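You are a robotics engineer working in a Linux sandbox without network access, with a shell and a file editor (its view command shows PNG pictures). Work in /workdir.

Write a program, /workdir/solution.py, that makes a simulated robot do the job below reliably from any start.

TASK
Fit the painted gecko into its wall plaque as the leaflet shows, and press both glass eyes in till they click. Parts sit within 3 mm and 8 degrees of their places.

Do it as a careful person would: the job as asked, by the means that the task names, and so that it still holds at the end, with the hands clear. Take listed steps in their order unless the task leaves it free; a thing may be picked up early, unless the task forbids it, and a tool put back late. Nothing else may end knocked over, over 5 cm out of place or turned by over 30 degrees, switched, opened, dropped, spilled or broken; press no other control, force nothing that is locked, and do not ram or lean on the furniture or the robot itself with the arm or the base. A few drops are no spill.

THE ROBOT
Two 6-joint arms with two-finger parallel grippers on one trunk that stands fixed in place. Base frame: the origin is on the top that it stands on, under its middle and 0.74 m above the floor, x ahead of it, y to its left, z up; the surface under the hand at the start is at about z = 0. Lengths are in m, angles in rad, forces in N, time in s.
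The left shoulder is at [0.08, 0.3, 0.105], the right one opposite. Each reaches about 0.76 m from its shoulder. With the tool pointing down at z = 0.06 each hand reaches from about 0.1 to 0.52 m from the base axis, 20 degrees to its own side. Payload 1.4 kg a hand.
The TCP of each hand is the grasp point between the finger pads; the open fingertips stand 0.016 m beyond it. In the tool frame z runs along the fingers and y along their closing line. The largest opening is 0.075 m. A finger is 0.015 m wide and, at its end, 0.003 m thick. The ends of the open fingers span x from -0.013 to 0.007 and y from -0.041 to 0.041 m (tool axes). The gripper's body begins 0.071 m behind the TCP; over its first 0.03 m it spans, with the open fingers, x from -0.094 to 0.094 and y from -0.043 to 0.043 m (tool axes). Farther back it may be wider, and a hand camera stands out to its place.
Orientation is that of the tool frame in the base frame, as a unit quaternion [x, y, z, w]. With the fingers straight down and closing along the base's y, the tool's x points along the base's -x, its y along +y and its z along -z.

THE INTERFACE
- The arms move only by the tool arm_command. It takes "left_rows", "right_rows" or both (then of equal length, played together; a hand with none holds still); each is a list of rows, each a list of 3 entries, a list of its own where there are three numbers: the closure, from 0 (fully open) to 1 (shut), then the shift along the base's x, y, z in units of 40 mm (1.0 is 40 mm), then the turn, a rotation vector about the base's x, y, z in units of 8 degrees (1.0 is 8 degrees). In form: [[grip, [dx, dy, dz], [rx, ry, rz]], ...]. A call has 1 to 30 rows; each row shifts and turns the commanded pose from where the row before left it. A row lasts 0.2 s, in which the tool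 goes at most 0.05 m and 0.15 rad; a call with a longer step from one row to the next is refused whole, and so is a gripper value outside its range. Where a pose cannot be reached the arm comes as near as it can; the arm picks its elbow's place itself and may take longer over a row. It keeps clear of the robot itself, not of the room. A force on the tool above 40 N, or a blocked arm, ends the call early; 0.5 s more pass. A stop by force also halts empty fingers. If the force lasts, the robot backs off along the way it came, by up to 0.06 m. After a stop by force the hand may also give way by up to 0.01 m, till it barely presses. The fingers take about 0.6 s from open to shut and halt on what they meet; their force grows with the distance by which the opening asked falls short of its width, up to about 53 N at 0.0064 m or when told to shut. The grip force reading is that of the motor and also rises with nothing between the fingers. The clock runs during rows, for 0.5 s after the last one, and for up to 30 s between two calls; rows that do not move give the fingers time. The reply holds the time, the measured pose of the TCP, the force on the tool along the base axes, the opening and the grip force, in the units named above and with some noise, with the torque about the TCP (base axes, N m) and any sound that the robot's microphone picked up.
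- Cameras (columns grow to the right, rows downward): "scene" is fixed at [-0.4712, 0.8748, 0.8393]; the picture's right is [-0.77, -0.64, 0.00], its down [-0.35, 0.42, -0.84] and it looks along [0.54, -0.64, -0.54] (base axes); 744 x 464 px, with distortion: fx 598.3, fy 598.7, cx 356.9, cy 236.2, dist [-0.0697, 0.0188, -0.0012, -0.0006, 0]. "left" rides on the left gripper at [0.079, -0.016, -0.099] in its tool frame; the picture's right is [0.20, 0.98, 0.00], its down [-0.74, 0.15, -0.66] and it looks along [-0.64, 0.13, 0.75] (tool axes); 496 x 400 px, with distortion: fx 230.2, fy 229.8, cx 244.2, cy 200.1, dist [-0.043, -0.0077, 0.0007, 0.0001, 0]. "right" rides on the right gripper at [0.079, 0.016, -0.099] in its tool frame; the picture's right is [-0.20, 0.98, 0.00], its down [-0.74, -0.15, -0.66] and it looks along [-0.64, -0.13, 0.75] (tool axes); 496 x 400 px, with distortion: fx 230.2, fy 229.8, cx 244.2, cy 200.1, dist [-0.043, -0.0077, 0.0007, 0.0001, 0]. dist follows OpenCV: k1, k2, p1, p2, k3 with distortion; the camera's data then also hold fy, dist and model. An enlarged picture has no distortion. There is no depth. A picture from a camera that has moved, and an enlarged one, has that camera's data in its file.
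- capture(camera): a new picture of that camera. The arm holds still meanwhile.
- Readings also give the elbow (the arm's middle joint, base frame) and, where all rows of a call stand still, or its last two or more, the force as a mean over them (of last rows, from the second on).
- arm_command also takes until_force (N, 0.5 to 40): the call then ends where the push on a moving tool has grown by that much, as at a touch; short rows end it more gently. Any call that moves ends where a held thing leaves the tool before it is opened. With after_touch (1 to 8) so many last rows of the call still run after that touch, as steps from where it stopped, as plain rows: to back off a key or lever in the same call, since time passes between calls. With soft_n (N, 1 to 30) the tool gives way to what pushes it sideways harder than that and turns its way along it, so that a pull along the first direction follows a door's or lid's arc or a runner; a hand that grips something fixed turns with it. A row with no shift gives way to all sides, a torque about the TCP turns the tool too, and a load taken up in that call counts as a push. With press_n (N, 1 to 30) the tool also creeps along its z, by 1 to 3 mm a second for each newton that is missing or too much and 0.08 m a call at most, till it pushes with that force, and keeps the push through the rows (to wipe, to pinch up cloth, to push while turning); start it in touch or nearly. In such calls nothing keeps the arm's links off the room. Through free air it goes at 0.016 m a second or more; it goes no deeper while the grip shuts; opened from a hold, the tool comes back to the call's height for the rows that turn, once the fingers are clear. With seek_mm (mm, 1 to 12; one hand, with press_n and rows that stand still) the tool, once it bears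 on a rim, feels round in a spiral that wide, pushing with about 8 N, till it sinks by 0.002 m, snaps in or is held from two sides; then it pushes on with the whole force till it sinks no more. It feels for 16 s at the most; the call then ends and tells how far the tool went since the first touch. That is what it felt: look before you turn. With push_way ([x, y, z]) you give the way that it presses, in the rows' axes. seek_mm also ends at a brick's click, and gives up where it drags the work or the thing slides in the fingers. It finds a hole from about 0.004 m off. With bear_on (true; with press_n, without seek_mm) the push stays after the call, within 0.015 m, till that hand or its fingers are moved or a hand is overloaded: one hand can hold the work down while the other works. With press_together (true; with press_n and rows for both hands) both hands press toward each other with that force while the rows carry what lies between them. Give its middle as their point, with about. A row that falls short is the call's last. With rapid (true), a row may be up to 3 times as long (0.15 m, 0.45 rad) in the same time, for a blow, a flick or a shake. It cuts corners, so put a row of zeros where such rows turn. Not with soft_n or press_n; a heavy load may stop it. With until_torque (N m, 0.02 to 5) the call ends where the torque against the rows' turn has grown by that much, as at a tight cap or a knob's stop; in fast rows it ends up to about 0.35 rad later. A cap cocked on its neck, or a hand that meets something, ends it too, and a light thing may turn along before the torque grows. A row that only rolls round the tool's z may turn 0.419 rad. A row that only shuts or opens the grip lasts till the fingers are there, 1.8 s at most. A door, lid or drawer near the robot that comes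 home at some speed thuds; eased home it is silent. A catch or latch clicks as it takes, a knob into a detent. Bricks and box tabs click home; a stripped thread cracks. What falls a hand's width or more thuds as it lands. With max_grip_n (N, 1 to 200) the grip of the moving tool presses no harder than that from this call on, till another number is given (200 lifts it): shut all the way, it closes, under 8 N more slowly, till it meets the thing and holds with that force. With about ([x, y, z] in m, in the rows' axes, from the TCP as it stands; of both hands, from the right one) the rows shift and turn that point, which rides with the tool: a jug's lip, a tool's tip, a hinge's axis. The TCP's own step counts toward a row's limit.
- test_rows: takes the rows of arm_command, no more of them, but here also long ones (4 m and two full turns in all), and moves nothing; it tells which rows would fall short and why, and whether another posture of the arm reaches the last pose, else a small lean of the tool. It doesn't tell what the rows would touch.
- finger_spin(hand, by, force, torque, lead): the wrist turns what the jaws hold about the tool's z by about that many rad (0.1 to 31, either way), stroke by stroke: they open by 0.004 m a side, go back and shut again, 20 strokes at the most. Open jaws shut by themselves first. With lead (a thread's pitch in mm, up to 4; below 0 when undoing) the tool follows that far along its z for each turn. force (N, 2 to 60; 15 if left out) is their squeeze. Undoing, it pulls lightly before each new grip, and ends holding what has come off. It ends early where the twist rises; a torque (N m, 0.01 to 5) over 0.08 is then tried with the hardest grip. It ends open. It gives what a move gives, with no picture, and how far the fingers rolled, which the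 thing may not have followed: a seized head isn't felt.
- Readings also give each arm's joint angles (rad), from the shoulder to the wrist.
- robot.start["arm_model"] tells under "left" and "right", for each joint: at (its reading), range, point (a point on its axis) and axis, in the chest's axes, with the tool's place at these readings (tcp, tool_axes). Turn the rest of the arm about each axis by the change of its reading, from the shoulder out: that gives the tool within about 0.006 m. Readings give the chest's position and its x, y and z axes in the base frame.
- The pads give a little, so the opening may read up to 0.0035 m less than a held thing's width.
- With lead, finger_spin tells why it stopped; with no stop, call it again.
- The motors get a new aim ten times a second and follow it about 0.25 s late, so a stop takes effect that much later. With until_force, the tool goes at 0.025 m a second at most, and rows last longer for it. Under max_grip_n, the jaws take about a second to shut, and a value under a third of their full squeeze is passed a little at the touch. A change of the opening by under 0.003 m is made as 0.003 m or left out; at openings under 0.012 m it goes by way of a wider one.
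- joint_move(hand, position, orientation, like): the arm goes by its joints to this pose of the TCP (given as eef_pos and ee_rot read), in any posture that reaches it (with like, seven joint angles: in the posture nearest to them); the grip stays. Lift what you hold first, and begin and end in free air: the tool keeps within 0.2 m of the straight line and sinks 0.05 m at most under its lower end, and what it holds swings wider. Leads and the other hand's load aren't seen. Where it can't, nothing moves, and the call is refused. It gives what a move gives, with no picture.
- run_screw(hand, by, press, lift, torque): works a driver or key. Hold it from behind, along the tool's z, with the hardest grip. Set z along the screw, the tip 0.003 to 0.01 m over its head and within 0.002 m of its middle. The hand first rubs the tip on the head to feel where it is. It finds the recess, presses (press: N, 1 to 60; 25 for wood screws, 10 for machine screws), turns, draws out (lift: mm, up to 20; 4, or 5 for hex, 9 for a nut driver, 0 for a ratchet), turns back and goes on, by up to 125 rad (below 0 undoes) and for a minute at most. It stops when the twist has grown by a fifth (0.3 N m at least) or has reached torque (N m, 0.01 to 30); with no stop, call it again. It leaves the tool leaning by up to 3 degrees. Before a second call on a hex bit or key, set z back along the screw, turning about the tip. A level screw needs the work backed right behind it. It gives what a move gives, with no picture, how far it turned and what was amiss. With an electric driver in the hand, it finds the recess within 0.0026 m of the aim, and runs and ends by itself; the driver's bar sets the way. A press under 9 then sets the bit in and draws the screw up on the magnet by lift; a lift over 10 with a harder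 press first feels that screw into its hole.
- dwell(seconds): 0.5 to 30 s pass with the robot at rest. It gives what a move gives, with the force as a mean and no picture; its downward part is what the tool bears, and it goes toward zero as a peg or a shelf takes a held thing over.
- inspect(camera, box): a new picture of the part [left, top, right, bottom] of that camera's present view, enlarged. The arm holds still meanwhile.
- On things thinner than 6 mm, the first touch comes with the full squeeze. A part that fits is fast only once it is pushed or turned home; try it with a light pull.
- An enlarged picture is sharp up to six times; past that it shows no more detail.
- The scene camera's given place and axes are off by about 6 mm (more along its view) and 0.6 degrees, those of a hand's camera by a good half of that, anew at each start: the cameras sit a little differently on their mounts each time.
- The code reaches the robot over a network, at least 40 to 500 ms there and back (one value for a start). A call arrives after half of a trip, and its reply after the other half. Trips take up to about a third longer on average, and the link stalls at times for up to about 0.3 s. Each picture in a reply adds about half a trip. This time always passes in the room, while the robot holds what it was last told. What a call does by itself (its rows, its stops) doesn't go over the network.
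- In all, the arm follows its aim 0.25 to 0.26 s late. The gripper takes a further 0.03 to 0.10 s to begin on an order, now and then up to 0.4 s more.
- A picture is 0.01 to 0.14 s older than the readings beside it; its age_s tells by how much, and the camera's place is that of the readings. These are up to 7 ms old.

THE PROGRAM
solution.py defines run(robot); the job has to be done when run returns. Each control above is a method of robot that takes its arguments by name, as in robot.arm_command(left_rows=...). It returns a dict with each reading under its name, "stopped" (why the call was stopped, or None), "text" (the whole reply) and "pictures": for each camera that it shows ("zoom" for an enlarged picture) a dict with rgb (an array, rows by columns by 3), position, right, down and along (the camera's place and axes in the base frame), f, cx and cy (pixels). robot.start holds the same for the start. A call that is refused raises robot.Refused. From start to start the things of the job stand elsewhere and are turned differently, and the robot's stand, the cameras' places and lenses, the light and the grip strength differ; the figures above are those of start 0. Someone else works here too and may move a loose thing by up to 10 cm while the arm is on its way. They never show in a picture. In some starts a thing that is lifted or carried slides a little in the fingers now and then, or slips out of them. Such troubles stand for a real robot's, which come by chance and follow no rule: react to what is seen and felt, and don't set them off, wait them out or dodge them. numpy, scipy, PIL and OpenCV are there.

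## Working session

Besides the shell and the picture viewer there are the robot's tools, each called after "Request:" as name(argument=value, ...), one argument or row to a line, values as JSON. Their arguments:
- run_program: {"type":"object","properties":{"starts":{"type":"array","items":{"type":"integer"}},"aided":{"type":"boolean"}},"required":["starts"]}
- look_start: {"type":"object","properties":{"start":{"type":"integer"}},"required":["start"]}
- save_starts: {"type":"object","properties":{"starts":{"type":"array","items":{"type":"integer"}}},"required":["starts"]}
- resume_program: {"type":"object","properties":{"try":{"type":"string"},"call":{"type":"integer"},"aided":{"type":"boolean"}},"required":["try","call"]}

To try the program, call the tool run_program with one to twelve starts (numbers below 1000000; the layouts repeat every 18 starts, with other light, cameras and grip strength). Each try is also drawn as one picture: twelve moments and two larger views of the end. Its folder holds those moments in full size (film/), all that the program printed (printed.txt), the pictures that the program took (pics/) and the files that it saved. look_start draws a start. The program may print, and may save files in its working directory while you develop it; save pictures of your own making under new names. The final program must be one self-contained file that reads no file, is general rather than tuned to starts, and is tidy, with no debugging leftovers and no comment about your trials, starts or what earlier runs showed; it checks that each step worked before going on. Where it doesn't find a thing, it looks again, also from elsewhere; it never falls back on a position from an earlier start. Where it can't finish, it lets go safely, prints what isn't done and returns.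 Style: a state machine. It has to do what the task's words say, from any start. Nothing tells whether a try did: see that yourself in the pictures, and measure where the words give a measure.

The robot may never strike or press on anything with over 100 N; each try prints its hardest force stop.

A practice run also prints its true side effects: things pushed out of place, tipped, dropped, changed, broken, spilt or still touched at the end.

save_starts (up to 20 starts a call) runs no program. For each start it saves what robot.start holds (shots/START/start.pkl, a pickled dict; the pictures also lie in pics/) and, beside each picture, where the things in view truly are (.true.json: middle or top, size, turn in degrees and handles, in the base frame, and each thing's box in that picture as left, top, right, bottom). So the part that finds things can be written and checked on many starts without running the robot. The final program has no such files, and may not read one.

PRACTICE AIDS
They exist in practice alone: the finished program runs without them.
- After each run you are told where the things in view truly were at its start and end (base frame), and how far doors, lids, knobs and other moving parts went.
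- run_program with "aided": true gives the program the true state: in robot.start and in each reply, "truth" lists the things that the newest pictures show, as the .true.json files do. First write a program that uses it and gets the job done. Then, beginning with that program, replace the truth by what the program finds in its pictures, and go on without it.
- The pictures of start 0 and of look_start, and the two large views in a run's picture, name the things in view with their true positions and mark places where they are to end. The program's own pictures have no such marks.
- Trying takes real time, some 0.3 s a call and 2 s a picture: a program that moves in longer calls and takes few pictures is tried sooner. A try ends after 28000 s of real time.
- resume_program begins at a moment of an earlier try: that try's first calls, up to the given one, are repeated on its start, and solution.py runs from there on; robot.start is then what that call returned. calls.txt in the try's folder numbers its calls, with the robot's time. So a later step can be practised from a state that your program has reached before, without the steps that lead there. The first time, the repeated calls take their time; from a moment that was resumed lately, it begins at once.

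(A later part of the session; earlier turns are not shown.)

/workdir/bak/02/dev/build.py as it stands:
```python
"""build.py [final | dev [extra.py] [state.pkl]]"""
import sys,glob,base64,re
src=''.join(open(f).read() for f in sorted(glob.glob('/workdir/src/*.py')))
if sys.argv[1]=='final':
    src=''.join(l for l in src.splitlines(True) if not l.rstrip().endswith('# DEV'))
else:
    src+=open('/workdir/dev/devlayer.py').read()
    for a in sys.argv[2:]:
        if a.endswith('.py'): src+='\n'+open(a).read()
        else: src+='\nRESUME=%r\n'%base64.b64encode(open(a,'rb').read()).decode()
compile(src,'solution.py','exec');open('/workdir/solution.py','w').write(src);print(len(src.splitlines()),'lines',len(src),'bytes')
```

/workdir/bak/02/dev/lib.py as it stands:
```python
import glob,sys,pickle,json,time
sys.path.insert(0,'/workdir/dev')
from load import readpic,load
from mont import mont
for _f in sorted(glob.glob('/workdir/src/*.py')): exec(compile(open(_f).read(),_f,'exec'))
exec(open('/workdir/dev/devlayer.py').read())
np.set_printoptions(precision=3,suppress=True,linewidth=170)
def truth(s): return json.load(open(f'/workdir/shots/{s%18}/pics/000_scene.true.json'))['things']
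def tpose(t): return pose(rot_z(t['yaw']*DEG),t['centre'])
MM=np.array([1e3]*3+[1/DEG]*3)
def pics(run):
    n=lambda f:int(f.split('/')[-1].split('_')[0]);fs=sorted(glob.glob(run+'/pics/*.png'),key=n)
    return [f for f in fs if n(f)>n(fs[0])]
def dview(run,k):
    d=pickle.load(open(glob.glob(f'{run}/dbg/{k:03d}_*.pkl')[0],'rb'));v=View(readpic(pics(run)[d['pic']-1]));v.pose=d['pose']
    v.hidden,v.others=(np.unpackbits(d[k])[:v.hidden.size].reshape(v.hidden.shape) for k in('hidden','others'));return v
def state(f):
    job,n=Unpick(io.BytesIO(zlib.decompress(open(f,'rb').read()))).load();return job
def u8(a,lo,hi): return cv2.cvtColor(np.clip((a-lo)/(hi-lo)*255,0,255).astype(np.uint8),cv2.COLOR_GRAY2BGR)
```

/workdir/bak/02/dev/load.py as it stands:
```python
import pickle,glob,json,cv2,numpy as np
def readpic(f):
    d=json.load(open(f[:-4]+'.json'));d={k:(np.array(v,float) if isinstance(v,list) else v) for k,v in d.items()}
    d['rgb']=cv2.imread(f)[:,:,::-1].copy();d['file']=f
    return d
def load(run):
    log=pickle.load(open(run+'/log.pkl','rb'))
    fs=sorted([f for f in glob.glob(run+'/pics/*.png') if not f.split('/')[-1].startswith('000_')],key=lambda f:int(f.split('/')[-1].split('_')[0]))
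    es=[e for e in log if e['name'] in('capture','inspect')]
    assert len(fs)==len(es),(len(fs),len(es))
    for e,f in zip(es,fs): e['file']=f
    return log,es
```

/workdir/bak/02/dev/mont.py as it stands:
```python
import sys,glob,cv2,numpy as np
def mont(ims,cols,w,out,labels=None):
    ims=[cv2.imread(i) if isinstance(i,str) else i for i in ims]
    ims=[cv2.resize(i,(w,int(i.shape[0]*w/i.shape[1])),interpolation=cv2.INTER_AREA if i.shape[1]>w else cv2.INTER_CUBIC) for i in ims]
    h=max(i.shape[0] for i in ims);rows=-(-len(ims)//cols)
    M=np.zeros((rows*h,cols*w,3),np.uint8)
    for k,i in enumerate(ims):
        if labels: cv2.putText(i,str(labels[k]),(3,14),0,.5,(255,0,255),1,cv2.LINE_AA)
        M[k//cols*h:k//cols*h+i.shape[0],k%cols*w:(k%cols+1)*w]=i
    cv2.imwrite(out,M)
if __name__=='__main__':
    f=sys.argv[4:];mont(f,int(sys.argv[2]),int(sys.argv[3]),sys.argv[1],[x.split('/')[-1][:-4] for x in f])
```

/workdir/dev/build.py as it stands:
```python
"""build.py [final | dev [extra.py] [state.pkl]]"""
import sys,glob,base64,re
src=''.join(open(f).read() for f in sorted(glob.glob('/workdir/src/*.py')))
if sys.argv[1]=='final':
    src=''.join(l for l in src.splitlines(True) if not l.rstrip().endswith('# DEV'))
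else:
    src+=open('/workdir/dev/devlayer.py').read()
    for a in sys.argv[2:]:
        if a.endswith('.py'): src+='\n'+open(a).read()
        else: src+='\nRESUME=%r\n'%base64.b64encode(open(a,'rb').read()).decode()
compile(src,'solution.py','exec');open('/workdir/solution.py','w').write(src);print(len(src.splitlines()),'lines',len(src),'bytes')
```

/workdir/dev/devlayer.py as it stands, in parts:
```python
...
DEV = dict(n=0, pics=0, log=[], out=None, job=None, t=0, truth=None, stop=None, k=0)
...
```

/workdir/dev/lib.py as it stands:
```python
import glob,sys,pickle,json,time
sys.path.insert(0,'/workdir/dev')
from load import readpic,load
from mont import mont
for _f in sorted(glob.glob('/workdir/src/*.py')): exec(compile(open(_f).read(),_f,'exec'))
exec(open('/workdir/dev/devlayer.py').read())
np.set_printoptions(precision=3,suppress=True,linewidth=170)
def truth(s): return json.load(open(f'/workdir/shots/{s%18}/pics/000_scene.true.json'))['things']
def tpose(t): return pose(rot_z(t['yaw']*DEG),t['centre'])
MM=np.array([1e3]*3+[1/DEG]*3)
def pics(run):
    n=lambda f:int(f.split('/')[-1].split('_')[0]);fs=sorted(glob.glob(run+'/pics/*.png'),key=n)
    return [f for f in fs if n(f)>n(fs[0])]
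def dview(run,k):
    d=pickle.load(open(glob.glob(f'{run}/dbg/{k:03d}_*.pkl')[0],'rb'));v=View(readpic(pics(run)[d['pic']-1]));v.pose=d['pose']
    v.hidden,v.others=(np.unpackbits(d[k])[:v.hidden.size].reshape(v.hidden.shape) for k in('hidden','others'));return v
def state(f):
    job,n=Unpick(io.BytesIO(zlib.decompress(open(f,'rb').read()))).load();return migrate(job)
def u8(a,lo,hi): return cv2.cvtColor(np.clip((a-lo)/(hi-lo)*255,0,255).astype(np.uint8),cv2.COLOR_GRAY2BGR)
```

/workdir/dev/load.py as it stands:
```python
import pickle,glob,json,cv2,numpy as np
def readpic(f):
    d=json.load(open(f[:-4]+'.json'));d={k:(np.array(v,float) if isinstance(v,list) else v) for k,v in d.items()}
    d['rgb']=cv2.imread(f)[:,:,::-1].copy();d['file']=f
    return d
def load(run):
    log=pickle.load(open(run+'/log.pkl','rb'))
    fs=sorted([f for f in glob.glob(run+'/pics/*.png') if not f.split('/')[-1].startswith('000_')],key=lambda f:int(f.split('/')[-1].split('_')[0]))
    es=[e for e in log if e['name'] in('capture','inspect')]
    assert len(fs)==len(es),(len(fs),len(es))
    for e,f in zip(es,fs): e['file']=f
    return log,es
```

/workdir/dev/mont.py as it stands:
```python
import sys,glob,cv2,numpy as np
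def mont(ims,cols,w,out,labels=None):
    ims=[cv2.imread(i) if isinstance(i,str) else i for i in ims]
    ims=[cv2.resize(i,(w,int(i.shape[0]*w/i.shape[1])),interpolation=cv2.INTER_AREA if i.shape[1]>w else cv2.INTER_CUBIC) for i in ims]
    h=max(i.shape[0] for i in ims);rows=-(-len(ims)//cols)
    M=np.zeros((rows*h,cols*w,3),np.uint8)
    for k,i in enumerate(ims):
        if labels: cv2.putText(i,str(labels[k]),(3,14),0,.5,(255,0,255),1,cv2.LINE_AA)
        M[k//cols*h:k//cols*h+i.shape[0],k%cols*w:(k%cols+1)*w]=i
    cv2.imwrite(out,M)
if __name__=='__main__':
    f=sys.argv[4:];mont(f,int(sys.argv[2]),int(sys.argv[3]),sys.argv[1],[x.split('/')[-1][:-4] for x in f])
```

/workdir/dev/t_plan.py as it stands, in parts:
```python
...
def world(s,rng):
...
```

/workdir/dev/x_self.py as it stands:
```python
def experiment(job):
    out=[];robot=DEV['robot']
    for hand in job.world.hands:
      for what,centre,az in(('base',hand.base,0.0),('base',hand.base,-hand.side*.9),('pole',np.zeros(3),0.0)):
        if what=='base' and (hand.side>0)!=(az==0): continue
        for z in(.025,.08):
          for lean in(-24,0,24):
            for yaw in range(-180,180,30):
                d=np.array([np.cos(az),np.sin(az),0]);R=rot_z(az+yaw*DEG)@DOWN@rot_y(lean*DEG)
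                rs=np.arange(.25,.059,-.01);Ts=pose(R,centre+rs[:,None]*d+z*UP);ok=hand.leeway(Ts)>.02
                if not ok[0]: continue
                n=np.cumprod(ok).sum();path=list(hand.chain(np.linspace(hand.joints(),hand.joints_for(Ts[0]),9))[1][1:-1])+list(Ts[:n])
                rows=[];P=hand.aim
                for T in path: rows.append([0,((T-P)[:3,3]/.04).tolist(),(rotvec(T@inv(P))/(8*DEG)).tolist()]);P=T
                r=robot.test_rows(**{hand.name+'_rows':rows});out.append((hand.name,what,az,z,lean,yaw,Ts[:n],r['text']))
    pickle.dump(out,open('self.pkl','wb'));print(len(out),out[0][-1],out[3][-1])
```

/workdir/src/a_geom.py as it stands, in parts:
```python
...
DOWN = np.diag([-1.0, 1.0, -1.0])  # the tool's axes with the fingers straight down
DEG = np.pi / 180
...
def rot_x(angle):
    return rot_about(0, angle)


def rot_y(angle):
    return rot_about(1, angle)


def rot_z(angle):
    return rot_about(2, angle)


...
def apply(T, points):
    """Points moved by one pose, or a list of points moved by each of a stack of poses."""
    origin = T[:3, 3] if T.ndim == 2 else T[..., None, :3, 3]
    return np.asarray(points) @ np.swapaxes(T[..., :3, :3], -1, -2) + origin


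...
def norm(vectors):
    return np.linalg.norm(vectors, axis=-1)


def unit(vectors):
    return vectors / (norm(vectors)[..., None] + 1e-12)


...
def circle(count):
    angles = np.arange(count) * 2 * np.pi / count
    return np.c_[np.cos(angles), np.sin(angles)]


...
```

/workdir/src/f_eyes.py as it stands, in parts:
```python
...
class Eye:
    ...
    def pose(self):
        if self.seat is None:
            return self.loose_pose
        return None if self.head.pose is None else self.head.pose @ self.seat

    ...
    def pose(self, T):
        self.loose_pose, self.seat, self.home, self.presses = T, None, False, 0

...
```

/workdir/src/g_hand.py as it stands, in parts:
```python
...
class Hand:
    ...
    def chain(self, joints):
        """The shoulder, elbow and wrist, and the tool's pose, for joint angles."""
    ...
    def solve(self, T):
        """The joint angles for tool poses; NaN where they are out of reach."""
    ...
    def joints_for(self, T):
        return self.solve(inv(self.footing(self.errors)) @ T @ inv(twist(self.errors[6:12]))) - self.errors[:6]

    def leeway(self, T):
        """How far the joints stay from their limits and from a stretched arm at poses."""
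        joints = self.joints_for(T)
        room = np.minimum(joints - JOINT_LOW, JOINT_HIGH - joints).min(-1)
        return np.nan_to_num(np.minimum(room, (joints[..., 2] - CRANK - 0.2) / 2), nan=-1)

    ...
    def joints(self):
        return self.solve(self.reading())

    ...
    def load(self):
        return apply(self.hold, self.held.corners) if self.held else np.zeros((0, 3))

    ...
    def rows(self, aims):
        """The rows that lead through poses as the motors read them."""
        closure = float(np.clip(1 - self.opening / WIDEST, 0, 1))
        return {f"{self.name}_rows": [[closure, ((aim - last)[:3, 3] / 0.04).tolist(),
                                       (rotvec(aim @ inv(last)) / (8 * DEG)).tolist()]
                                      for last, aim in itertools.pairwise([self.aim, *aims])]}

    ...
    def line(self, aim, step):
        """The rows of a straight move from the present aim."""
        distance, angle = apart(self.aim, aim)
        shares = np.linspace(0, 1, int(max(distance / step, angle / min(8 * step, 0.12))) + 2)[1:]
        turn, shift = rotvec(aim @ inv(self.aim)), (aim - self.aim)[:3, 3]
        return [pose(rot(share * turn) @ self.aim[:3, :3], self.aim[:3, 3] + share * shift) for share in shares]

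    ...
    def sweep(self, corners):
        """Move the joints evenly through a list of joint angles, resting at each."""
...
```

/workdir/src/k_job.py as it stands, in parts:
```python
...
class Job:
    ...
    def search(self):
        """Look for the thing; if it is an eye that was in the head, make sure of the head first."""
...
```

```bash
cd /workdir; cat dev/x_self.py; cat > dev/t.py <<'E'
from lib import *
import collections,re
L=pickle.load(open('runs/020_start10/log.pkl','rb'))
c=collections.Counter()
for e in L:
    if e['name']=='test_rows' and e['n']>430:
        t=re.sub(r'[-\d.]+','#',e['reply']['text'])[:330]; t=re.sub(r'(#, )+','',t)
        c[(list(e['kw'])[0],t)]+=1
for k,v in c.most_common(8): print(v,k)
for e in L[431:433]+L[464:466]: print(e['n'],e['name'],e['reply']['text'][:600])
E
python3 dev/t.py; grep -E "plan eye|== " runs/020_start10/log.txt | awk '$1>430' | awk '{print $3,$4,$5,$6,$7,$8}' | uniq -c | head -40
```

```text
def experiment(job):
    out=[];robot=DEV['robot']
    for hand in job.world.hands:
      for what,centre,az in(('base',hand.base,0.0),('base',hand.base,-hand.side*.9),('pole',np.zeros(3),0.0)):
        if what=='base' and (hand.side>0)!=(az==0): continue
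        for z in(.025,.08):
          for lean in(-24,0,24):
            for yaw in range(-180,180,30):
                d=np.array([np.cos(az),np.sin(az),0]);R=rot_z(az+yaw*DEG)@DOWN@rot_y(lean*DEG)
                rs=np.arange(.25,.059,-.01);Ts=pose(R,centre+rs[:,None]*d+z*UP);ok=hand.leeway(Ts)>.02
                if not ok[0]: continue
                n=np.cumprod(ok).sum();path=list(hand.chain(np.linspace(hand.joints(),hand.joints_for(Ts[0]),9))[1][1:-1])+list(Ts[:n])
                rows=[];P=hand.aim
                for T in path: rows.append([0,((T-P)[:3,3]/.04).tolist(),(rotvec(T@inv(P))/(8*DEG)).tolist()]);P=T
                r=robot.test_rows(**{hand.name+'_rows':rows});out.append((hand.name,what,az,z,lean,yaw,Ts[:n],r['text']))
    pickle.dump(out,open('self.pkl','wb'));print(len(out),out[0][-1],out[3][-1])
623 ('left_rows', "left hand would fall short: row # (row #: the arm would meet the robot's body; short by # m and # rad; no clear posture reaches the last pose from here; it does with the tool turned by [#] rad about the base axes)")
184 ('right_rows', "right hand would fall short: row # (row #: the arm would meet the robot's body; short by # m and # rad; no clear posture reaches the last pose from here)")
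133 ('left_rows', "left hand would fall short: row # (row #: the arm would meet the robot's body; short by # m and # rad; no clear posture reaches the last pose from here)")
124 ('left_rows', "left hand would fall short: row # (row #: the arm would meet the robot's body; short by # m and # rad; another posture of the arm reaches the last pose)")
56 ('right_rows', "right hand would fall short: row # (row #: the arm would meet the robot's body; short by # m and # rad; no clear posture reaches the last pose from here; it does with the tool turned by [#] rad about the base axes)")
13 ('left_rows', 'every row is in reach')
432 test_rows left hand would fall short: row 21, 22, 23, 24, 25, 26, 27, 28 (row 21: the arm would meet the robot's body; short by 0.009 m and 0.07 rad; another posture of the arm reaches the last pose)
433 test_rows left hand would fall short: row 21, 22, 23, 24, 25, 26, 27, 28 (row 21: the arm would meet the robot's body; short by 0.011 m and 0.087 rad; another posture of the arm reaches the last pose)
465 test_rows right hand would fall short: row 15, 16, 17, 18, 19, 20, 21, 22, 23, 24, 25, 26, 27, 28, 29, 30 (row 15: the arm would meet the robot's body; short by 0.009 m and 0.017 rad; no clear posture reaches the last pose from here)
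466 test_rows right hand would fall short: row 21, 22, 23, 24, 25, 26, 27, 28 (row 21: the arm would meet the robot's body; short by 0.01 m and 0.017 rad; no clear posture reaches the last pose from here)
      1 plan eye left stop(0.26,0.20) c3.0 lean12
      1 plan eye left stop(0.16,0.12) c3.3 lean24
      1 plan eye left stop(0.16,0.12) c3.4 lean-24
      1 plan eye left stop(0.26,0.18) c6.5 lean0
      1 plan eye left stop(0.16,0.12) c7.0 lean-12
      1 plan eye left stop(0.16,0.12) c8.9 lean-0
      1 plan eye left stop(0.24,0.22) c9.1 lean-12
      1 plan eye right stop(0.20,0.14) c10.8 lean-24
      1 plan eye left stop(0.24,0.20) c11.0 lean-24
      1 plan eye right stop(0.20,0.14) c11.6 lean-36
      1 plan eye left stop(0.20,0.14) c12.1 lean12
      1 plan eye left stop(0.24,0.22) c16.4 lean24
      1 plan eye right stop(0.20,0.14) c16.9 lean-48
      1 plan eye left final c20.8 lean34
      1 plan eye left stop(0.26,0.20) c23.0 lean12
      1 plan eye left stop(0.16,0.12) c23.3 lean24
      1 plan eye left stop(0.16,0.12) c23.4 lean-24
      1 plan eye left stop(0.26,0.18) c26.5 lean0
      1 plan eye left stop(0.16,0.12) c27.0 lean-12
      1 plan eye left stop(0.16,0.12) c28.9 lean-0
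      1 plan eye left stop(0.24,0.22) c29.1 lean-12
      1 plan eye right stop(0.20,0.14) c30.8 lean-24
      1 plan eye left stop(0.24,0.20) c31.0 lean-24
      1 plan eye right stop(0.20,0.14) c31.6 lean-36
      1 plan eye left stop(0.20,0.14) c32.1 lean12
      1 plan eye left stop(0.24,0.22) c36.4 lean24
      1 plan eye right stop(0.20,0.14) c36.9 lean-48
      1 plan eye left final c40.8 lean34
      1 plan eye left stop(0.26,0.20) c43.0 lean12
      1 plan eye left stop(0.16,0.12) c43.3 lean24
      1 plan eye left stop(0.16,0.12) c43.4 lean-24
      1 plan eye left stop(0.26,0.18) c46.5 lean0
      1 plan eye left stop(0.16,0.12) c47.0 lean-12
      1 plan eye left stop(0.16,0.12) c48.9 lean-0
      1 plan eye left stop(0.24,0.22) c49.1 lean-12
      1 plan eye right stop(0.20,0.14) c50.8 lean-24
      1 plan eye left stop(0.24,0.20) c51.0 lean-24
      1 plan eye right stop(0.20,0.14) c51.6 lean-36
      1 plan eye left stop(0.20,0.14) c52.1 lean12
      1 == SEARCH eye   
```

View /workdir/runs/020_start10/film.png

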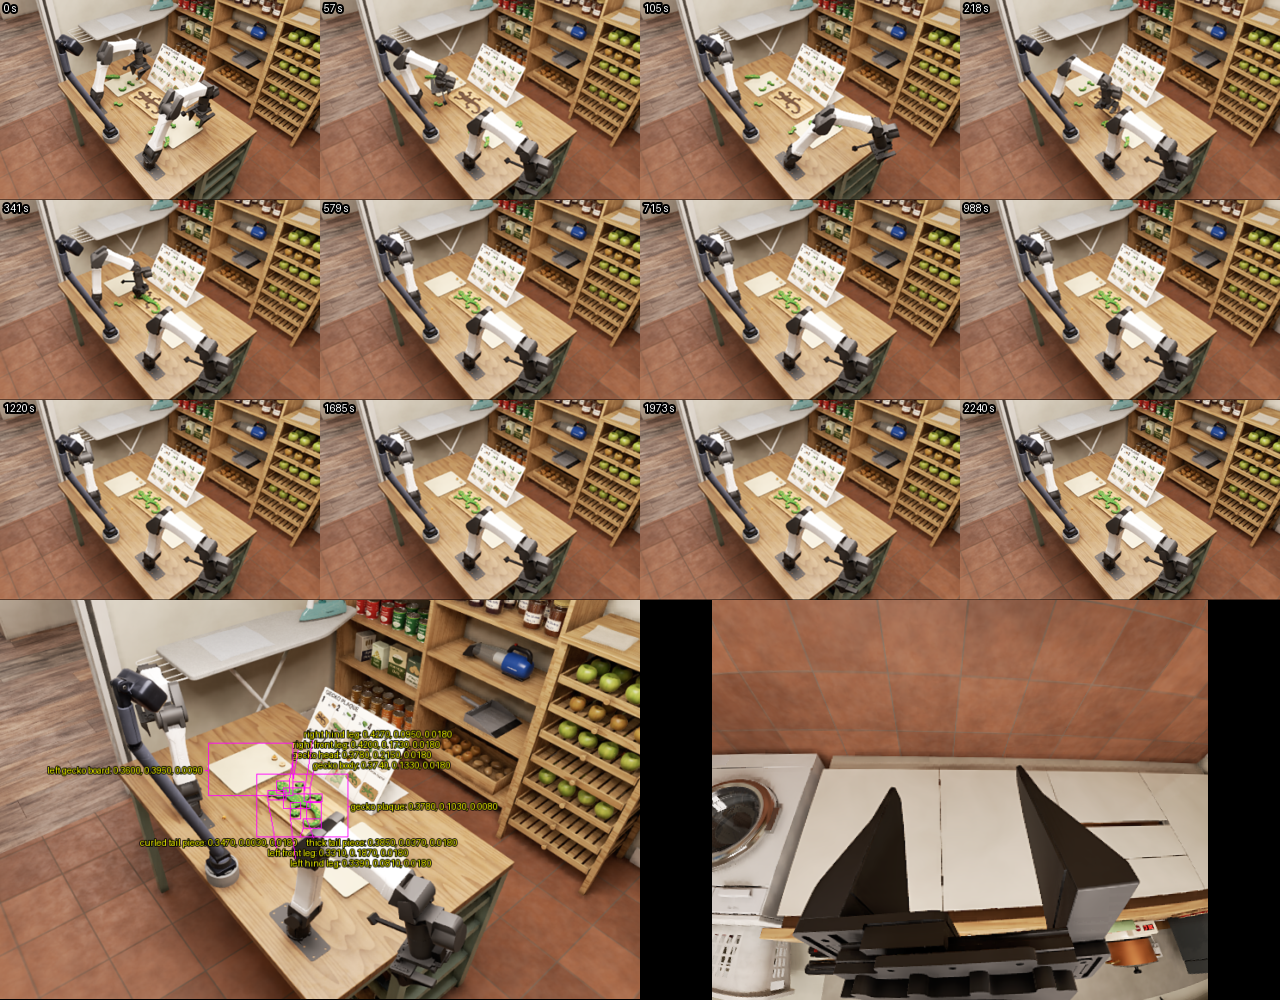

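```bash
cd /workdir; grep -v "  saw.*plaque" runs/020_start8/log.txt | awk '$1>305' | grep -v "calibrate" | head -70 | cut -c1-140; d=runs/020_start8/dbg; ls $d | grep jpg | sed -n '20,32p;54,70p' | tr '\n' ' '
```

```text
306 t450   saw 053 head [0.98 1.00]  [0.3515 0.1735 0.0174] yaw -89.0 tilt 0.4 [96 30]
306 t450 SEAT raw head [0.40 0.27 -0.59 -0.25 -0.20 -0.06]
306 t450 SEAT head [-0.51 0.31 -0.00 -0.25 -0.20 -0.06] -0.0064
306 t450 == CHOOSE head
306 t450 == APPROACH thick tail
306 t450 plan thick tail right stop(0.18,0.00) c12.4 lean0 w16 gap7
307 t450 go left [0.1400 0.6200 0.1500] 1
309 t457 go right [0.1843 -0.1991 0.0787] 1
311 t462   saw 054 thick tail [0.89 0.67]  [0.1751 -0.2118 0.1016] yaw 114.3 tilt 91.1 [96 18]
311 t462 plan thick tail right stop(0.18,0.00) c13.2 lean-24 w16 gap7
312 t462 go right [0.1656 -0.2305 0.1829] 1
314 t465   MISS 055 thick tail NONE 
314 t465 == SEARCH thick tail
315 t465 go right [0.1832 -0.2376 0.1236] 1
318 t468   MISS 056  NONE suspect [ 0.2064 -0.1541  0.018 ]
319 t468 go right [0.2075 -0.2767 0.1036] 1
323 t472 go right [0.1400 -0.6200 0.1500] 1
327 t479 go right [0.2086 -0.1696 0.1054] 1
331 t485 go right [0.2470 -0.1954 0.0853] 1
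335 t490 go right [0.1908 -0.1523 0.1054] 3
340 t500 go right [0.2219 -0.1519 0.1054] 1
344 t508 go right [0.1400 -0.6200 0.1500] 1
346 t515 go left [0.2744 0.3179 0.1300] 1
349 t519 go left [0.1400 0.6200 0.1500] 1
351 t523 go right [0.2687 -0.3146 0.1417] 1
354 t526   MISS 057  NONE suspect [ 0.2177 -0.1262  0.018 ]
355 t526 go right [0.1400 -0.6200 0.1500] 1
357 t531 go left [0.1745 0.1807 0.1300] 1
361 t536 go left [0.1400 0.6200 0.1500] 1
363 t542 go right [0.1682 -0.1824 0.1417] 1
366 t547   MISS 058  NONE suspect [ 0.7089 -0.2645  0.018 ]
368 t547 go right [0.1400 -0.6200 0.1500] 1
370 t553 go left [0.3929 0.2536 0.1084] 1
373 t558 go left [0.1400 0.6200 0.1500] 1
375 t563 go right [0.3826 -0.2557 0.1167] 1
378 t567 go right [0.1400 -0.6200 0.1500] 1
380 t572 go left [0.4238 0.4379 0.1084] 1
383 t575 go left [0.1400 0.6200 0.1500] 1
385 t579 go right [0.4138 -0.4346 0.1167] 1
388 t583 go right [0.1400 -0.6200 0.1500] 1
390 t587 go left [0.2193 0.4745 0.1300] 1
393 t589 go left [0.1400 0.6200 0.1500] 1
395 t592 go right [0.2176 -0.4682 0.1417] 1
398 t594 go right [0.1400 -0.6200 0.1500] 1
400 t597 go left [0.3787 0.0966 0.1084] 1
403 t603   MISS 059  NONE suspect [0.533  0.0397 0.018 ]
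404 t603 go left [0.1400 0.6200 0.1500] 1
406 t609 go right [0.3895 -0.1120 0.1167] 1
410 t614 go right [0.1400 -0.6200 0.1500] 1
412 t621 go left [0.2744 0.3179 0.1300] 1
415 t624 go left [0.2360 0.2248 0.0901] 1
418 t628   MISS 060  NONE suspect [0.3441 0.1315 0.018 ]
419 t628 go left [0.2921 0.3984 0.0901] 1
422 t635 go left [0.1400 0.6200 0.1500] 1
424 t641 go right [0.2687 -0.3146 0.1417] 1
428 t645 go right [0.2331 -0.2132 0.0962] 1
431 t649   MISS 061  NONE suspect [ 0.195  -0.1833  0.018 ]
432 t649 go right [0.2583 -0.4013 0.0962] 1
436 t656 go right [0.1400 -0.6200 0.1500] 1
438 t662 go left [0.1745 0.1807 0.1300] 1
441 t667   saw 062 thick tail [1.00 0.94]  [0.2097 -0.1531 0.0122] yaw 80.0 tilt 89.7 [56 52]
441 t667 == CHOOSE thick tail
441 t667 == APPROACH thick tail
441 t667 plan thick tail right stop(0.18,0.00) c12.4 lean0 w16 gap7
442 t667 go left [0.1400 0.6200 0.1500] 1
444 t673 go right [0.1869 -0.2018 0.0760] 1
446 t679   MISS 063 thick tail NONE 
446 t679 == SEARCH thick tail
447 t679 go right [0.2109 -0.1801 0.1236] 1
450 t681   MISS 064  NONE suspect [ 0.7084 -0.2286  0.018 ]
020_c55.jpg 021_c56.jpg 022_c60.jpg 023_c66.jpg 024_c67.jpg 025_c68.jpg 026_c69.jpg 027_c73.jpg 028_c106.jpg 029_c118.jpg 030_c146.jpg 031_c221.jpg 032_c226.jpg 054_c311.jpg 055_c314.jpg 056_c318.jpg 057_c354.jpg 058_c366.jpg 059_c403.jpg 060_c418.jpg 061_c431.jpg 062_c441.jpg 063_c446.jpg 064_c450.jpg 065_c451.jpg 066_c493.jpg 067_c499.jpg 068_c504.jpg 069_c508.jpg 070_c509.jpg 
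```

```bash
cd /workdir; d=runs/020_start8/dbg; python3 dev/mont.py v/a.png 3 496 $d/031_*.jpg $d/054_*.jpg $d/055_*.jpg $d/056_*.jpg $d/057_*.jpg $d/058_*.jpg $d/061_*.jpg $d/062_*.jpg $d/063_*.jpg; grep -E "(saw|MISS).*thick|plan thick|width|== GRASP" runs/020_start8/log.txt | awk '$1>305' | cut -c1-120 | head -60
```

```text
306 t450 plan thick tail right stop(0.18,0.00) c12.4 lean0 w16 gap7
311 t462   saw 054 thick tail [0.89 0.67]  [0.1751 -0.2118 0.1016] yaw 114.3 tilt 91.1 [96 18]
311 t462 plan thick tail right stop(0.18,0.00) c13.2 lean-24 w16 gap7
314 t465   MISS 055 thick tail NONE 
441 t667   saw 062 thick tail [1.00 0.94]  [0.2097 -0.1531 0.0122] yaw 80.0 tilt 89.7 [56 52]
441 t667 plan thick tail right stop(0.18,0.00) c12.4 lean0 w16 gap7
446 t679   MISS 063 thick tail NONE 
499 t754   saw 067 thick tail [1.00 0.94]  [0.2093 -0.1530 0.0123] yaw 79.9 tilt 89.8 [60 54]
499 t754 plan thick tail right stop(0.18,0.00) c12.4 lean0 w16 gap7
504 t765   MISS 068 thick tail NONE 
557 t842   saw 072 thick tail [1.00 0.91]  [0.2084 -0.1523 0.0112] yaw 79.7 tilt 89.6 [60 54]
557 t842 plan thick tail right stop(0.18,0.00) c12.4 lean0 w16 gap7
562 t853   MISS 073 thick tail NONE 
571 t861   saw 076 thick tail [1.00 0.94]  [0.2068 -0.1519 0.0148] yaw 80.5 tilt 90.0 [96 65]
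571 t861 plan thick tail right stop(0.18,0.00) c12.4 lean-0 w16 gap7
574 t868   saw 077 thick tail [0.82 0.88]  [0.1816 -0.2014 0.0894] yaw 111.1 tilt 90.8 [96 26]
574 t868 plan thick tail right stop(0.18,0.00) c12.8 lean-12 w16 gap7
577 t871   MISS 078 thick tail NONE 
623 t942   saw 081 thick tail [1.00 0.90]  [0.2096 -0.1527 0.0112] yaw 79.9 tilt 89.7 [56 51]
623 t942 plan thick tail right stop(0.18,0.00) c12.4 lean-0 w16 gap7
628 t953   MISS 082 thick tail NONE 
681 t1029   saw 085 thick tail [1.00 0.92]  [0.2095 -0.1531 0.0124] yaw 79.9 tilt 89.8 [60 53]
681 t1029 plan thick tail right stop(0.18,0.00) c12.4 lean-0 w16 gap7
686 t1041   MISS 086 thick tail NONE 
821 t1249   saw 094 thick tail [1.00 0.93]  [0.2088 -0.1524 0.0120] yaw 79.8 tilt 89.8 [60 55]
821 t1249 plan thick tail right stop(0.18,0.00) c12.4 lean0 w16 gap7
826 t1261   MISS 095 thick tail NONE 
835 t1269   saw 098 thick tail [1.00 0.94]  [0.2074 -0.1521 0.0150] yaw 80.4 tilt 90.0 [96 65]
835 t1269 plan thick tail right stop(0.18,0.00) c12.4 lean0 w16 gap7
838 t1276   saw 099 thick tail [0.86 0.88]  [0.1823 -0.2019 0.0903] yaw 111.9 tilt 90.4 [96 24]
838 t1276 plan thick tail right stop(0.18,0.00) c12.8 lean-12 w16 gap7
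841 t1279   MISS 100 thick tail NONE 
891 t1356   saw 104 thick tail [1.00 0.91]  [0.2090 -0.1528 0.0121] yaw 79.8 tilt 89.7 [60 55]
891 t1356 plan thick tail right stop(0.18,0.00) c12.4 lean-0 w16 gap7
896 t1368   saw 105 thick tail [0.74 0.86]  [0.2009 -0.1645 0.0303] yaw 83.8 tilt 87.7 [96 21]
896 t1368 plan thick tail right stop(0.18,0.00) c12.3 lean-0 w16 gap7
899 t1372   saw 106 thick tail [0.89 0.88]  [0.1837 -0.1992 0.0834] yaw 106.3 tilt 89.2 [96 25]
899 t1372 plan thick tail right stop(0.18,0.00) c12.6 lean-12 w16 gap7
902 t1374   saw 107 thick tail [0.76 1.00]  [0.1656 -0.2341 0.1246] yaw 113.0 tilt 90.5 [96 25]
902 t1374 plan thick tail None
939 t1423   saw 110 thick tail [1.00 0.84]  [0.2060 -0.1522 0.0142] yaw 80.8 tilt 90.0 [96 64]
939 t1423 plan thick tail right stop(0.18,0.00) c12.4 lean-0 w16 gap7
942 t1431   saw 111 thick tail [0.91 0.90]  [0.1815 -0.2022 0.0892] yaw 111.6 tilt 90.0 [96 29]
942 t1431 plan thick tail right stop(0.18,0.00) c12.8 lean-12 w16 gap7
945 t1434   MISS 112 thick tail NONE 
1073 t1635   saw 119 thick tail [1.00 0.93]  [0.2092 -0.1530 0.0116] yaw 79.8 tilt 89.6 [67 58]
1073 t1635 plan thick tail right stop(0.18,0.00) c12.4 lean0 w16 gap7
1078 t1647   MISS 120 thick tail NONE 
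1131 t1723   saw 124 thick tail [1.00 0.93]  [0.2094 -0.1524 0.0122] yaw 79.9 tilt 89.7 [60 55]
1131 t1723 plan thick tail right stop(0.18,0.00) c12.4 lean-0 w16 gap7
1136 t1735   MISS 125 thick tail NONE 
1272 t1942   saw 133 thick tail [1.00 0.94]  [0.2092 -0.1532 0.0119] yaw 79.9 tilt 89.8 [59 53]
1272 t1942 plan thick tail right stop(0.18,0.00) c12.4 lean0 w16 gap7
1277 t1954   MISS 134 thick tail NONE 
1330 t2030   saw 137 thick tail [1.00 0.93]  [0.2087 -0.1528 0.0113] yaw 79.7 tilt 89.6 [60 55]
```

View /workdir/v/a.png

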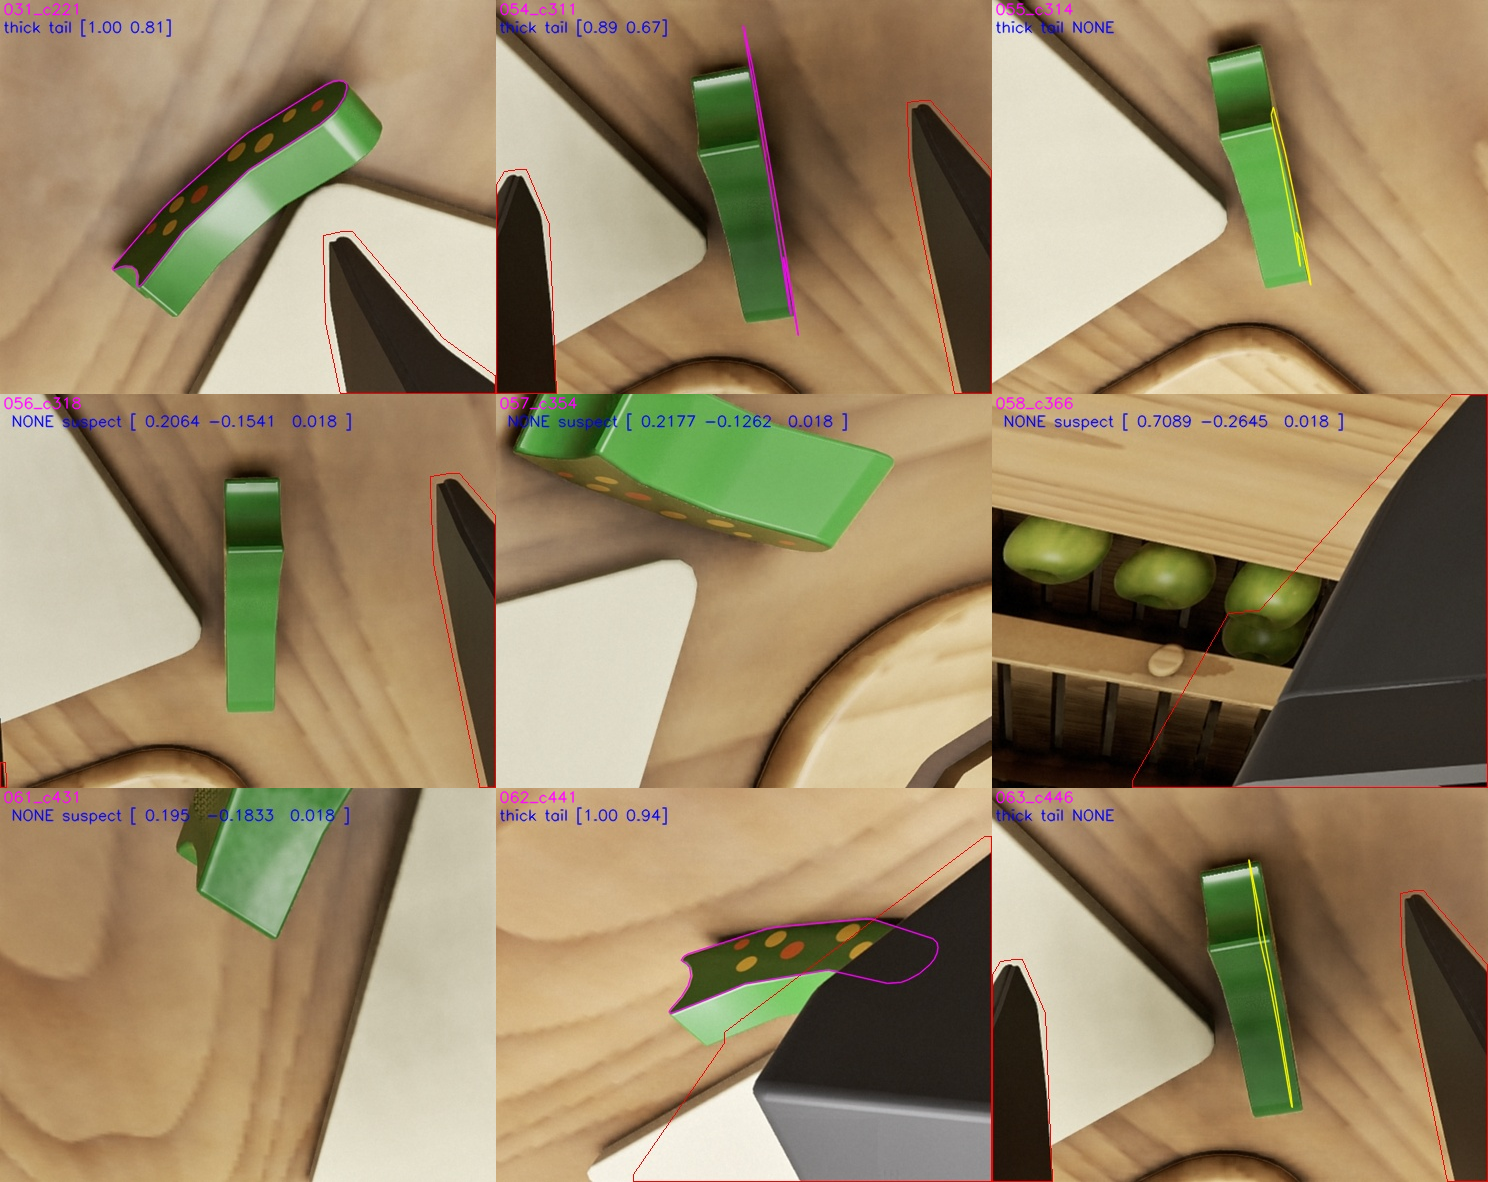

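```bash
cd /workdir; cat > dev/x_self2.py <<'E'
def experiment(job):
    out=[];robot=DEV['robot'];rng=np.random.default_rng(1);t0=time.time()
    for h in job.world.hands: h.sweep([h.joints_for(h.parking)])
    for hand in job.world.hands:
        hand.sweep([hand.joints_for(pose(rot_y(-.2)@DOWN,(.33,.22*hand.side,.13)))]);n0=len(out)
        while len(out)-n0<(1100 if hand.side>0 else 400):
            end=np.array([rng.uniform(.02,.16),hand.side*rng.uniform(-.35,.5),rng.choice([.015,.03,.07])])
            if norm(end[:2]-hand.base[:2])<.05: continue
            d=unit(np.array([1,0,0])+(unit((end-hand.base)*(1,1,0)) if norm(end-hand.base)<.2 else 0))
            R=rot_z(rng.uniform(-np.pi,np.pi))@DOWN@rot_y(rng.uniform(-48,40)*DEG)@rot_x(rng.choice([0,0,rng.uniform(-25,25)])*DEG)
            Ts=pose(R,end+np.arange(21,-1,-1)[:,None]*.006*d);ok=hand.leeway(Ts)>.02
            n=np.cumprod(ok).sum()
            if n<12: continue
            path=list(hand.chain(np.linspace(hand.joints(),hand.joints_for(Ts[0]),10))[1][1:-1])+list(Ts[:n])
            try: r=robot.test_rows(**hand.rows(path))
            except robot.Refused: continue
            out.append((hand.name,np.array(path),r['text']))
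        hand.sweep([hand.joints_for(hand.parking)])
    pickle.dump(out,open('self.pkl','wb'));print(len(out),time.time()-t0);DEV['log']=[]
E
python3 dev/build.py dev dev/x_self2.py
```

```text
2605 lines 130152 bytes
```

Request:
run_program(
  starts=[10],
  aided=true,
)

```text
start 10: the program ran to its end; ended at 185 s after 1506 calls; force stops 0; side effects: none; picture: runs/021_start10/film.png
truly, at the start (base frame, m): gecko plaque middle [0.378, 0.103, 0.008], turned -87.0 degrees; gecko body middle [0.326, 0.518, 0.015], turned 129.0 degrees; gecko head middle [0.489, -0.258, 0.018], turned -154.0 degrees; thick tail piece middle [0.231, -0.243, 0.018], turned -124.0 degrees; curled tail piece middle [0.305, 0.339, 0.018], turned -76.0 degrees; right front leg middle [0.222, -0.116, 0.016], turned -116.0 degrees; left front leg middle [0.385, 0.354, 0.018], turned -105.0 degrees; right hind leg middle [0.191, 0.226, 0.008], turned 78.0 degrees; left hind leg middle [0.353, -0.156, 0.018], turned -60.0 degrees; left gecko board middle [0.36, 0.395, 0.009], turned -90.0 degrees; right gecko board middle [0.36, -0.195, 0.005], turned -90.0 degrees; gecko leaflet middle [0.627, 0.128, 0.133], turned -89.0 degrees
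truly, at the end (base frame, m): gecko plaque middle [0.378, 0.103, 0.008], turned -87.0 degrees; gecko body middle [0.326, 0.518, 0.015], turned 129.0 degrees; gecko head middle [0.489, -0.258, 0.018], turned -154.0 degrees; thick tail piece middle [0.231, -0.243, 0.018], turned -124.0 degrees; curled tail piece middle [0.305, 0.339, 0.018], turned -76.0 degrees; left front leg middle [0.385, 0.354, 0.018], turned -105.0 degrees; right hind leg middle [0.191, 0.226, 0.008], turned 78.0 degrees; left gecko board middle [0.36, 0.395, 0.009], turned -90.0 degrees
1500 292.0370030403137
1506 t185 end: calls 1506 pics 0 real 292 attempts [0 0 0 0 0 0 0 0 0 0]
```

```bash
cd /workdir; cat > dev/selfdata.py <<'E'
from lib import *
import re
job=state('runs/020_start10/state/0430_CHOOSE.pkl') if glob.glob('runs/020_start10/state/0430_CHOOSE.pkl') else None
W=job.world
D=pickle.load(open('runs/021_start10/self.pkl','rb'))
hands={h.name:h for h in W.hands}
free=[];hit=[]
for name,path,text in D:
    h=hands[name];m=re.search(r'short: row (\d+)',text)
    if m and "robot's body" not in text: continue
    k=int(m.group(1))-1 if m else len(path)
    free+=[(name,T) for T in path[max(k-2,0):k]]
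    if m and k>8: hit.append((name,path[k],path[k-1],float(re.search(r'short by ([\d.]+)',text).group(1))))
E
cat > dev/t.py <<'E'
from selfdata import *
print(len(D),len(free),len(hit),Counter(re.sub(r'[-\d.]+(, )?','',t)[:90] for _,_,t in D).most_common(6))
print(np.percentile([h[3] for h in hit],[0,10,50,90,100]))
im=np.full((2*420,1000,3),255,np.uint8)
for name,T,P,s in hit:
    o=0 if name=='left' else 420
    p=T[:3,3];c=(int(500-p[1]*900),o+400-int(p[0]*1500));d=T[:3,0]
    cv2.circle(im,c,2,(0,0,255) if p[2]<.05 else (255,0,0),-1)
for name,path,text in D:
    if 'short' not in text:
        o=0 if name=='left' else 420;p=path[-1][:3,3];cv2.circle(im,(int(500-p[1]*900),o+400-int(p[0]*1500)),2,(0,160,0),-1)
for o in(0,420):
  for x in(0,.1,.2): cv2.line(im,(0,o+400-int(x*1500)),(1000,o+400-int(x*1500)),(200,200,200))
  for y in(-.3,0,.3): cv2.line(im,(int(500-y*900),o),(int(500-y*900),o+420),(200,200,200))
cv2.imwrite('v/a.png',im)
E
python3 dev/t.py
```

```text
1500 2970 818 [("left hand would fall short: row  (row : the arm would meet the robot's body; short by  m a", 649), ('every row is in reach', 606), ("right hand would fall short: row  (row : the arm would meet the robot's body; short by  m ", 230), ('left hand would fall short: row  (row : the arm would meet the other arm; short by  m and ', 9), ('right hand would fall short: row  (row : the arm would meet the other arm; short by  m and', 6)]
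[0.003 0.004 0.006 0.008 0.01 ]
```

View /workdir/v/a.png

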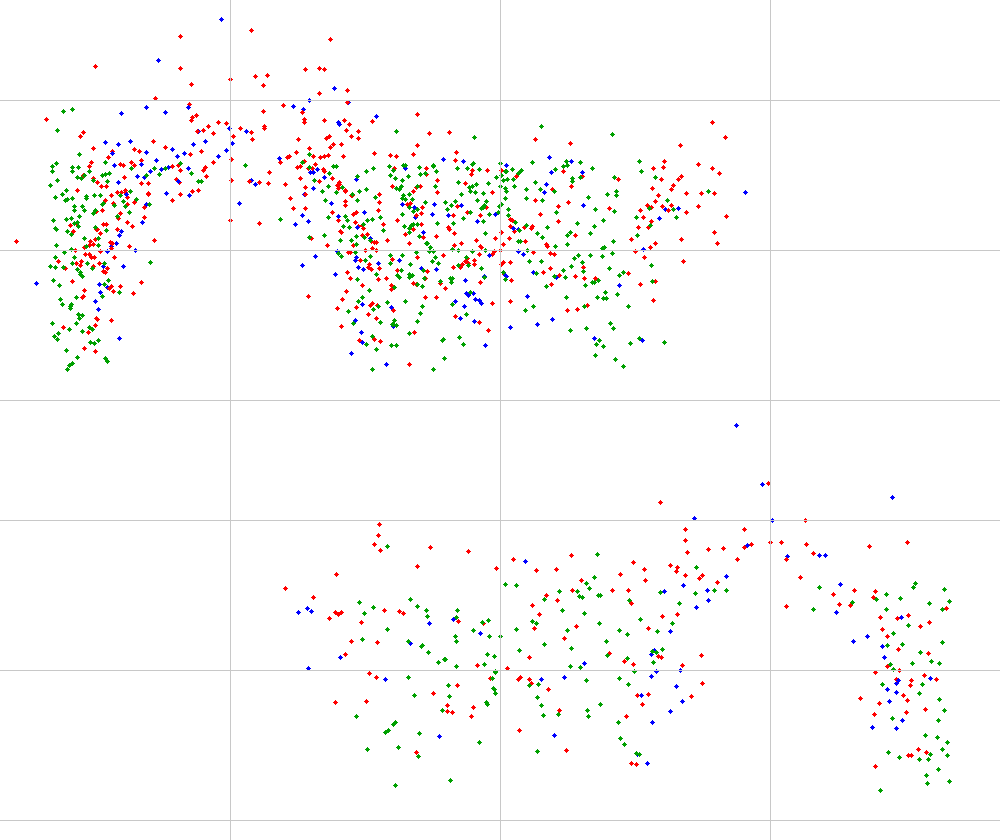

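```bash
cd /workdir; cat > dev/t.py <<'E'
from selfdata import *
Mi=np.diag([1,-1,1,1.])
mir=lambda n,T: T if n=='left' else Mi@T@Mi
B=np.array([mir(n,(T+P)/2) for n,T,P,s in hit]);B=np.array([mir(n,P) for n,T,P,s in hit]);F=np.array([mir(n,T) for n,T in free])
def box(p,c,h):
    q=abs(p-c)-h;return norm(np.maximum(q,0))+np.minimum(q.max(-1),0)
def cyl(p,c,r,top):
    q=np.stack([norm(p[...,:2]-c)-r,p[...,2]-top],-1);return norm(np.maximum(q,0))+np.minimum(q.max(-1),0)
def body(p,b):
    p=p.copy();p[...,1]=abs(p[...,1])
    return np.stack([cyl(p,np.array([b[0],.3]),b[1],b[2]),box(p,np.array([b[3]-.1,0,b[4]-.2]),np.array([.1,b[5],.2])),cyl(p,np.array([b[6],0]),b[7],b[8])],-1)
def dist(x,T,full=False):
    S=x[9:].reshape(-1,4);d=body(apply(T,S[:,:3]),x[:9])-S[:,3,None]
    return d if full else d.min((1,2))
def res(x,x0): return np.r_[dist(x,B)-.002,np.minimum(dist(x,F),0),(x-x0)*.01]
best=None
for seed in range(4):
    rng=np.random.default_rng(seed)
    S=np.array([(0,.04,0,.015),(0,-.04,0,.015),(-.07,.025,-.085,.03),(-.07,-.025,-.085,.03),(-.02,.035,-.08,.03),(-.02,-.035,-.08,.03),(.079,-.016,-.1,.03),(-.044,0,-.16,.05),(-.044,0,-.22,.05),(.03,0,-.12,.03)])
    x0=np.r_[.06,.055,.17,.06,.12,.3,0,.05,.6,(S+rng.normal(0,.006*(seed>0),S.shape)).ravel()]
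    r=least_squares(res,x0,args=(x0,),loss='soft_l1',f_scale=.003,x_scale=.01,max_nfev=40)
    e=dist(r.x,B)-.002;print(seed,r.cost,np.percentile(e,[1,5,25,50,75,95,99])*1e3,np.percentile(dist(r.x,F),[0,1,5])*1e3,flush=True)
    if best is None or r.cost<best.cost: best=r
x=best.x;print(x[:9]);d=dist(x,B,True);k=d.reshape(len(d),-1).argmin(1)
for i,s in enumerate(x[9:].reshape(-1,4)): print(s*1e3,[(k==i*3+j).sum() for j in range(3)])
pickle.dump(x,open('dev/selffit.pkl','wb'))
e=dist(x,B)
for i in np.argsort(-e)[:12]: print(round(e[i]*1e3),B[i,:3,3],B[i,:3,2],B[i,:3,0],hands['left'].solve(B[i]))
E
time python3 dev/t.py
```

```text
0 0.020850229336258904 [-20.883 -11.23   -1.254   3.476  12.114  21.898  32.305] [-30.142 -15.136  -4.665]
1 0.01574837797232708 [-20.547  -8.959  -1.706   2.468   8.577  19.449  29.697] [-30.032 -11.713  -3.099]
2 0.01884912763600917 [-17.14   -9.521  -1.968   3.123  10.582  23.768  34.108] [-21.592 -13.378  -4.449]
3 0.021813968199338438 [-20.148 -10.71   -1.773   3.634  12.943  25.258  34.393] [-30.731 -15.03   -4.752]
[ 0.03   0.203  0.18   0.157  0.176  0.3   -0.13   0.123  0.6  ]
[ -7.432  46.279 -17.094 -93.444] [np.int64(80), np.int64(16), np.int64(0)]
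[-29.018 -29.173  -3.866 -96.993] [np.int64(7), np.int64(55), np.int64(0)]
[  13.25    78.25   -48.394 -110.061] [np.int64(57), np.int64(0), np.int64(0)]
[-63.189 -49.373 -39.336 -96.424] [np.int64(48), np.int64(71), np.int64(0)]
[-38.743  42.634 -62.95  -86.17 ] [np.int64(35), np.int64(11), np.int64(0)]
[ -0.816 -50.436 -13.83  -97.512] [np.int64(113), np.int64(70), np.int64(0)]
[ 65.797 -12.798 -59.758 -97.664] [np.int64(61), np.int64(44), np.int64(0)]
[ -16.993   -6.926 -131.092  -57.961] [np.int64(12), np.int64(26), np.int64(0)]
[ -21.414  -14.723 -189.289  -16.806] [np.int64(38), np.int64(9), np.int64(0)]
[  75.107  -17.967 -100.27   -97.757] [np.int64(43), np.int64(22), np.int64(0)]
50 [0.183 0.363 0.07 ] [-0.036 -0.011 -0.999] [-0.959 -0.28   0.038] [ 0.423 -0.297  2.304  1.172  0.005 -0.138]
48 [0.173 0.304 0.07 ] [-0.138 -0.004 -0.99 ] [-0.988 -0.065  0.138] [ 0.04  -0.292  2.327  1.245  0.002  0.025]
43 [0.169 0.313 0.07 ] [-0.254 -0.005 -0.967] [-0.967 -0.018  0.254] [ 0.076 -0.183  2.289  1.292  0.015 -0.056]
43 [0.158 0.179 0.07 ] [ 0.356  0.196 -0.914] [-0.308  0.948  0.084] [-1.31  -0.199  2.299  1.147  0.406  0.057]
39 [0.261 0.309 0.07 ] [ 0.44  -0.065 -0.896] [-0.886  0.13  -0.445] [ 0.085 -0.541  2.456  0.776 -0.102 -0.208]
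35 [ 0.186 -0.133  0.015] [ 0.157  0.104 -0.982] [0.94  0.29  0.181] [-1.444  0.873  1.059  1.294  0.169 -1.386]
34 [0.2   0.216 0.07 ] [ 0.135 -0.133 -0.982] [-0.7    0.689 -0.19 ] [-0.554 -0.428  2.362  1.021 -0.042 -0.219]
33 [0.125 0.025 0.07 ] [ 0.251 -0.009 -0.968] [-0.967  0.036 -0.251] [-1.334  0.041  1.982  1.049  0.244  1.288]
32 [0.207 0.214 0.07 ] [ 0.171 -0.128 -0.977] [-0.783  0.585 -0.213] [-0.533 -0.422  2.359  0.991 -0.023 -0.106]
30 [0.214 0.182 0.07 ] [ 0.568  0.31  -0.763] [0.754 0.176 0.633] [-1.424 -0.144  2.48   1.091  0.652 -1.33 ]
29 [0.076 0.411 0.03 ] [-0.178 -0.391 -0.903] [-0.375 -0.821  0.43 ] [ 1.287  0.087  2.312  1.183  0.062 -0.13 ]
29 [0.125 0.209 0.07 ] [-0.264  0.337 -0.904] [-0.557  0.711  0.429] [-0.928  0.011  2.211  1.362 -0.009  0.019]
real	1m2.989s
user	1m15.092s
sys	0m1.297s
```

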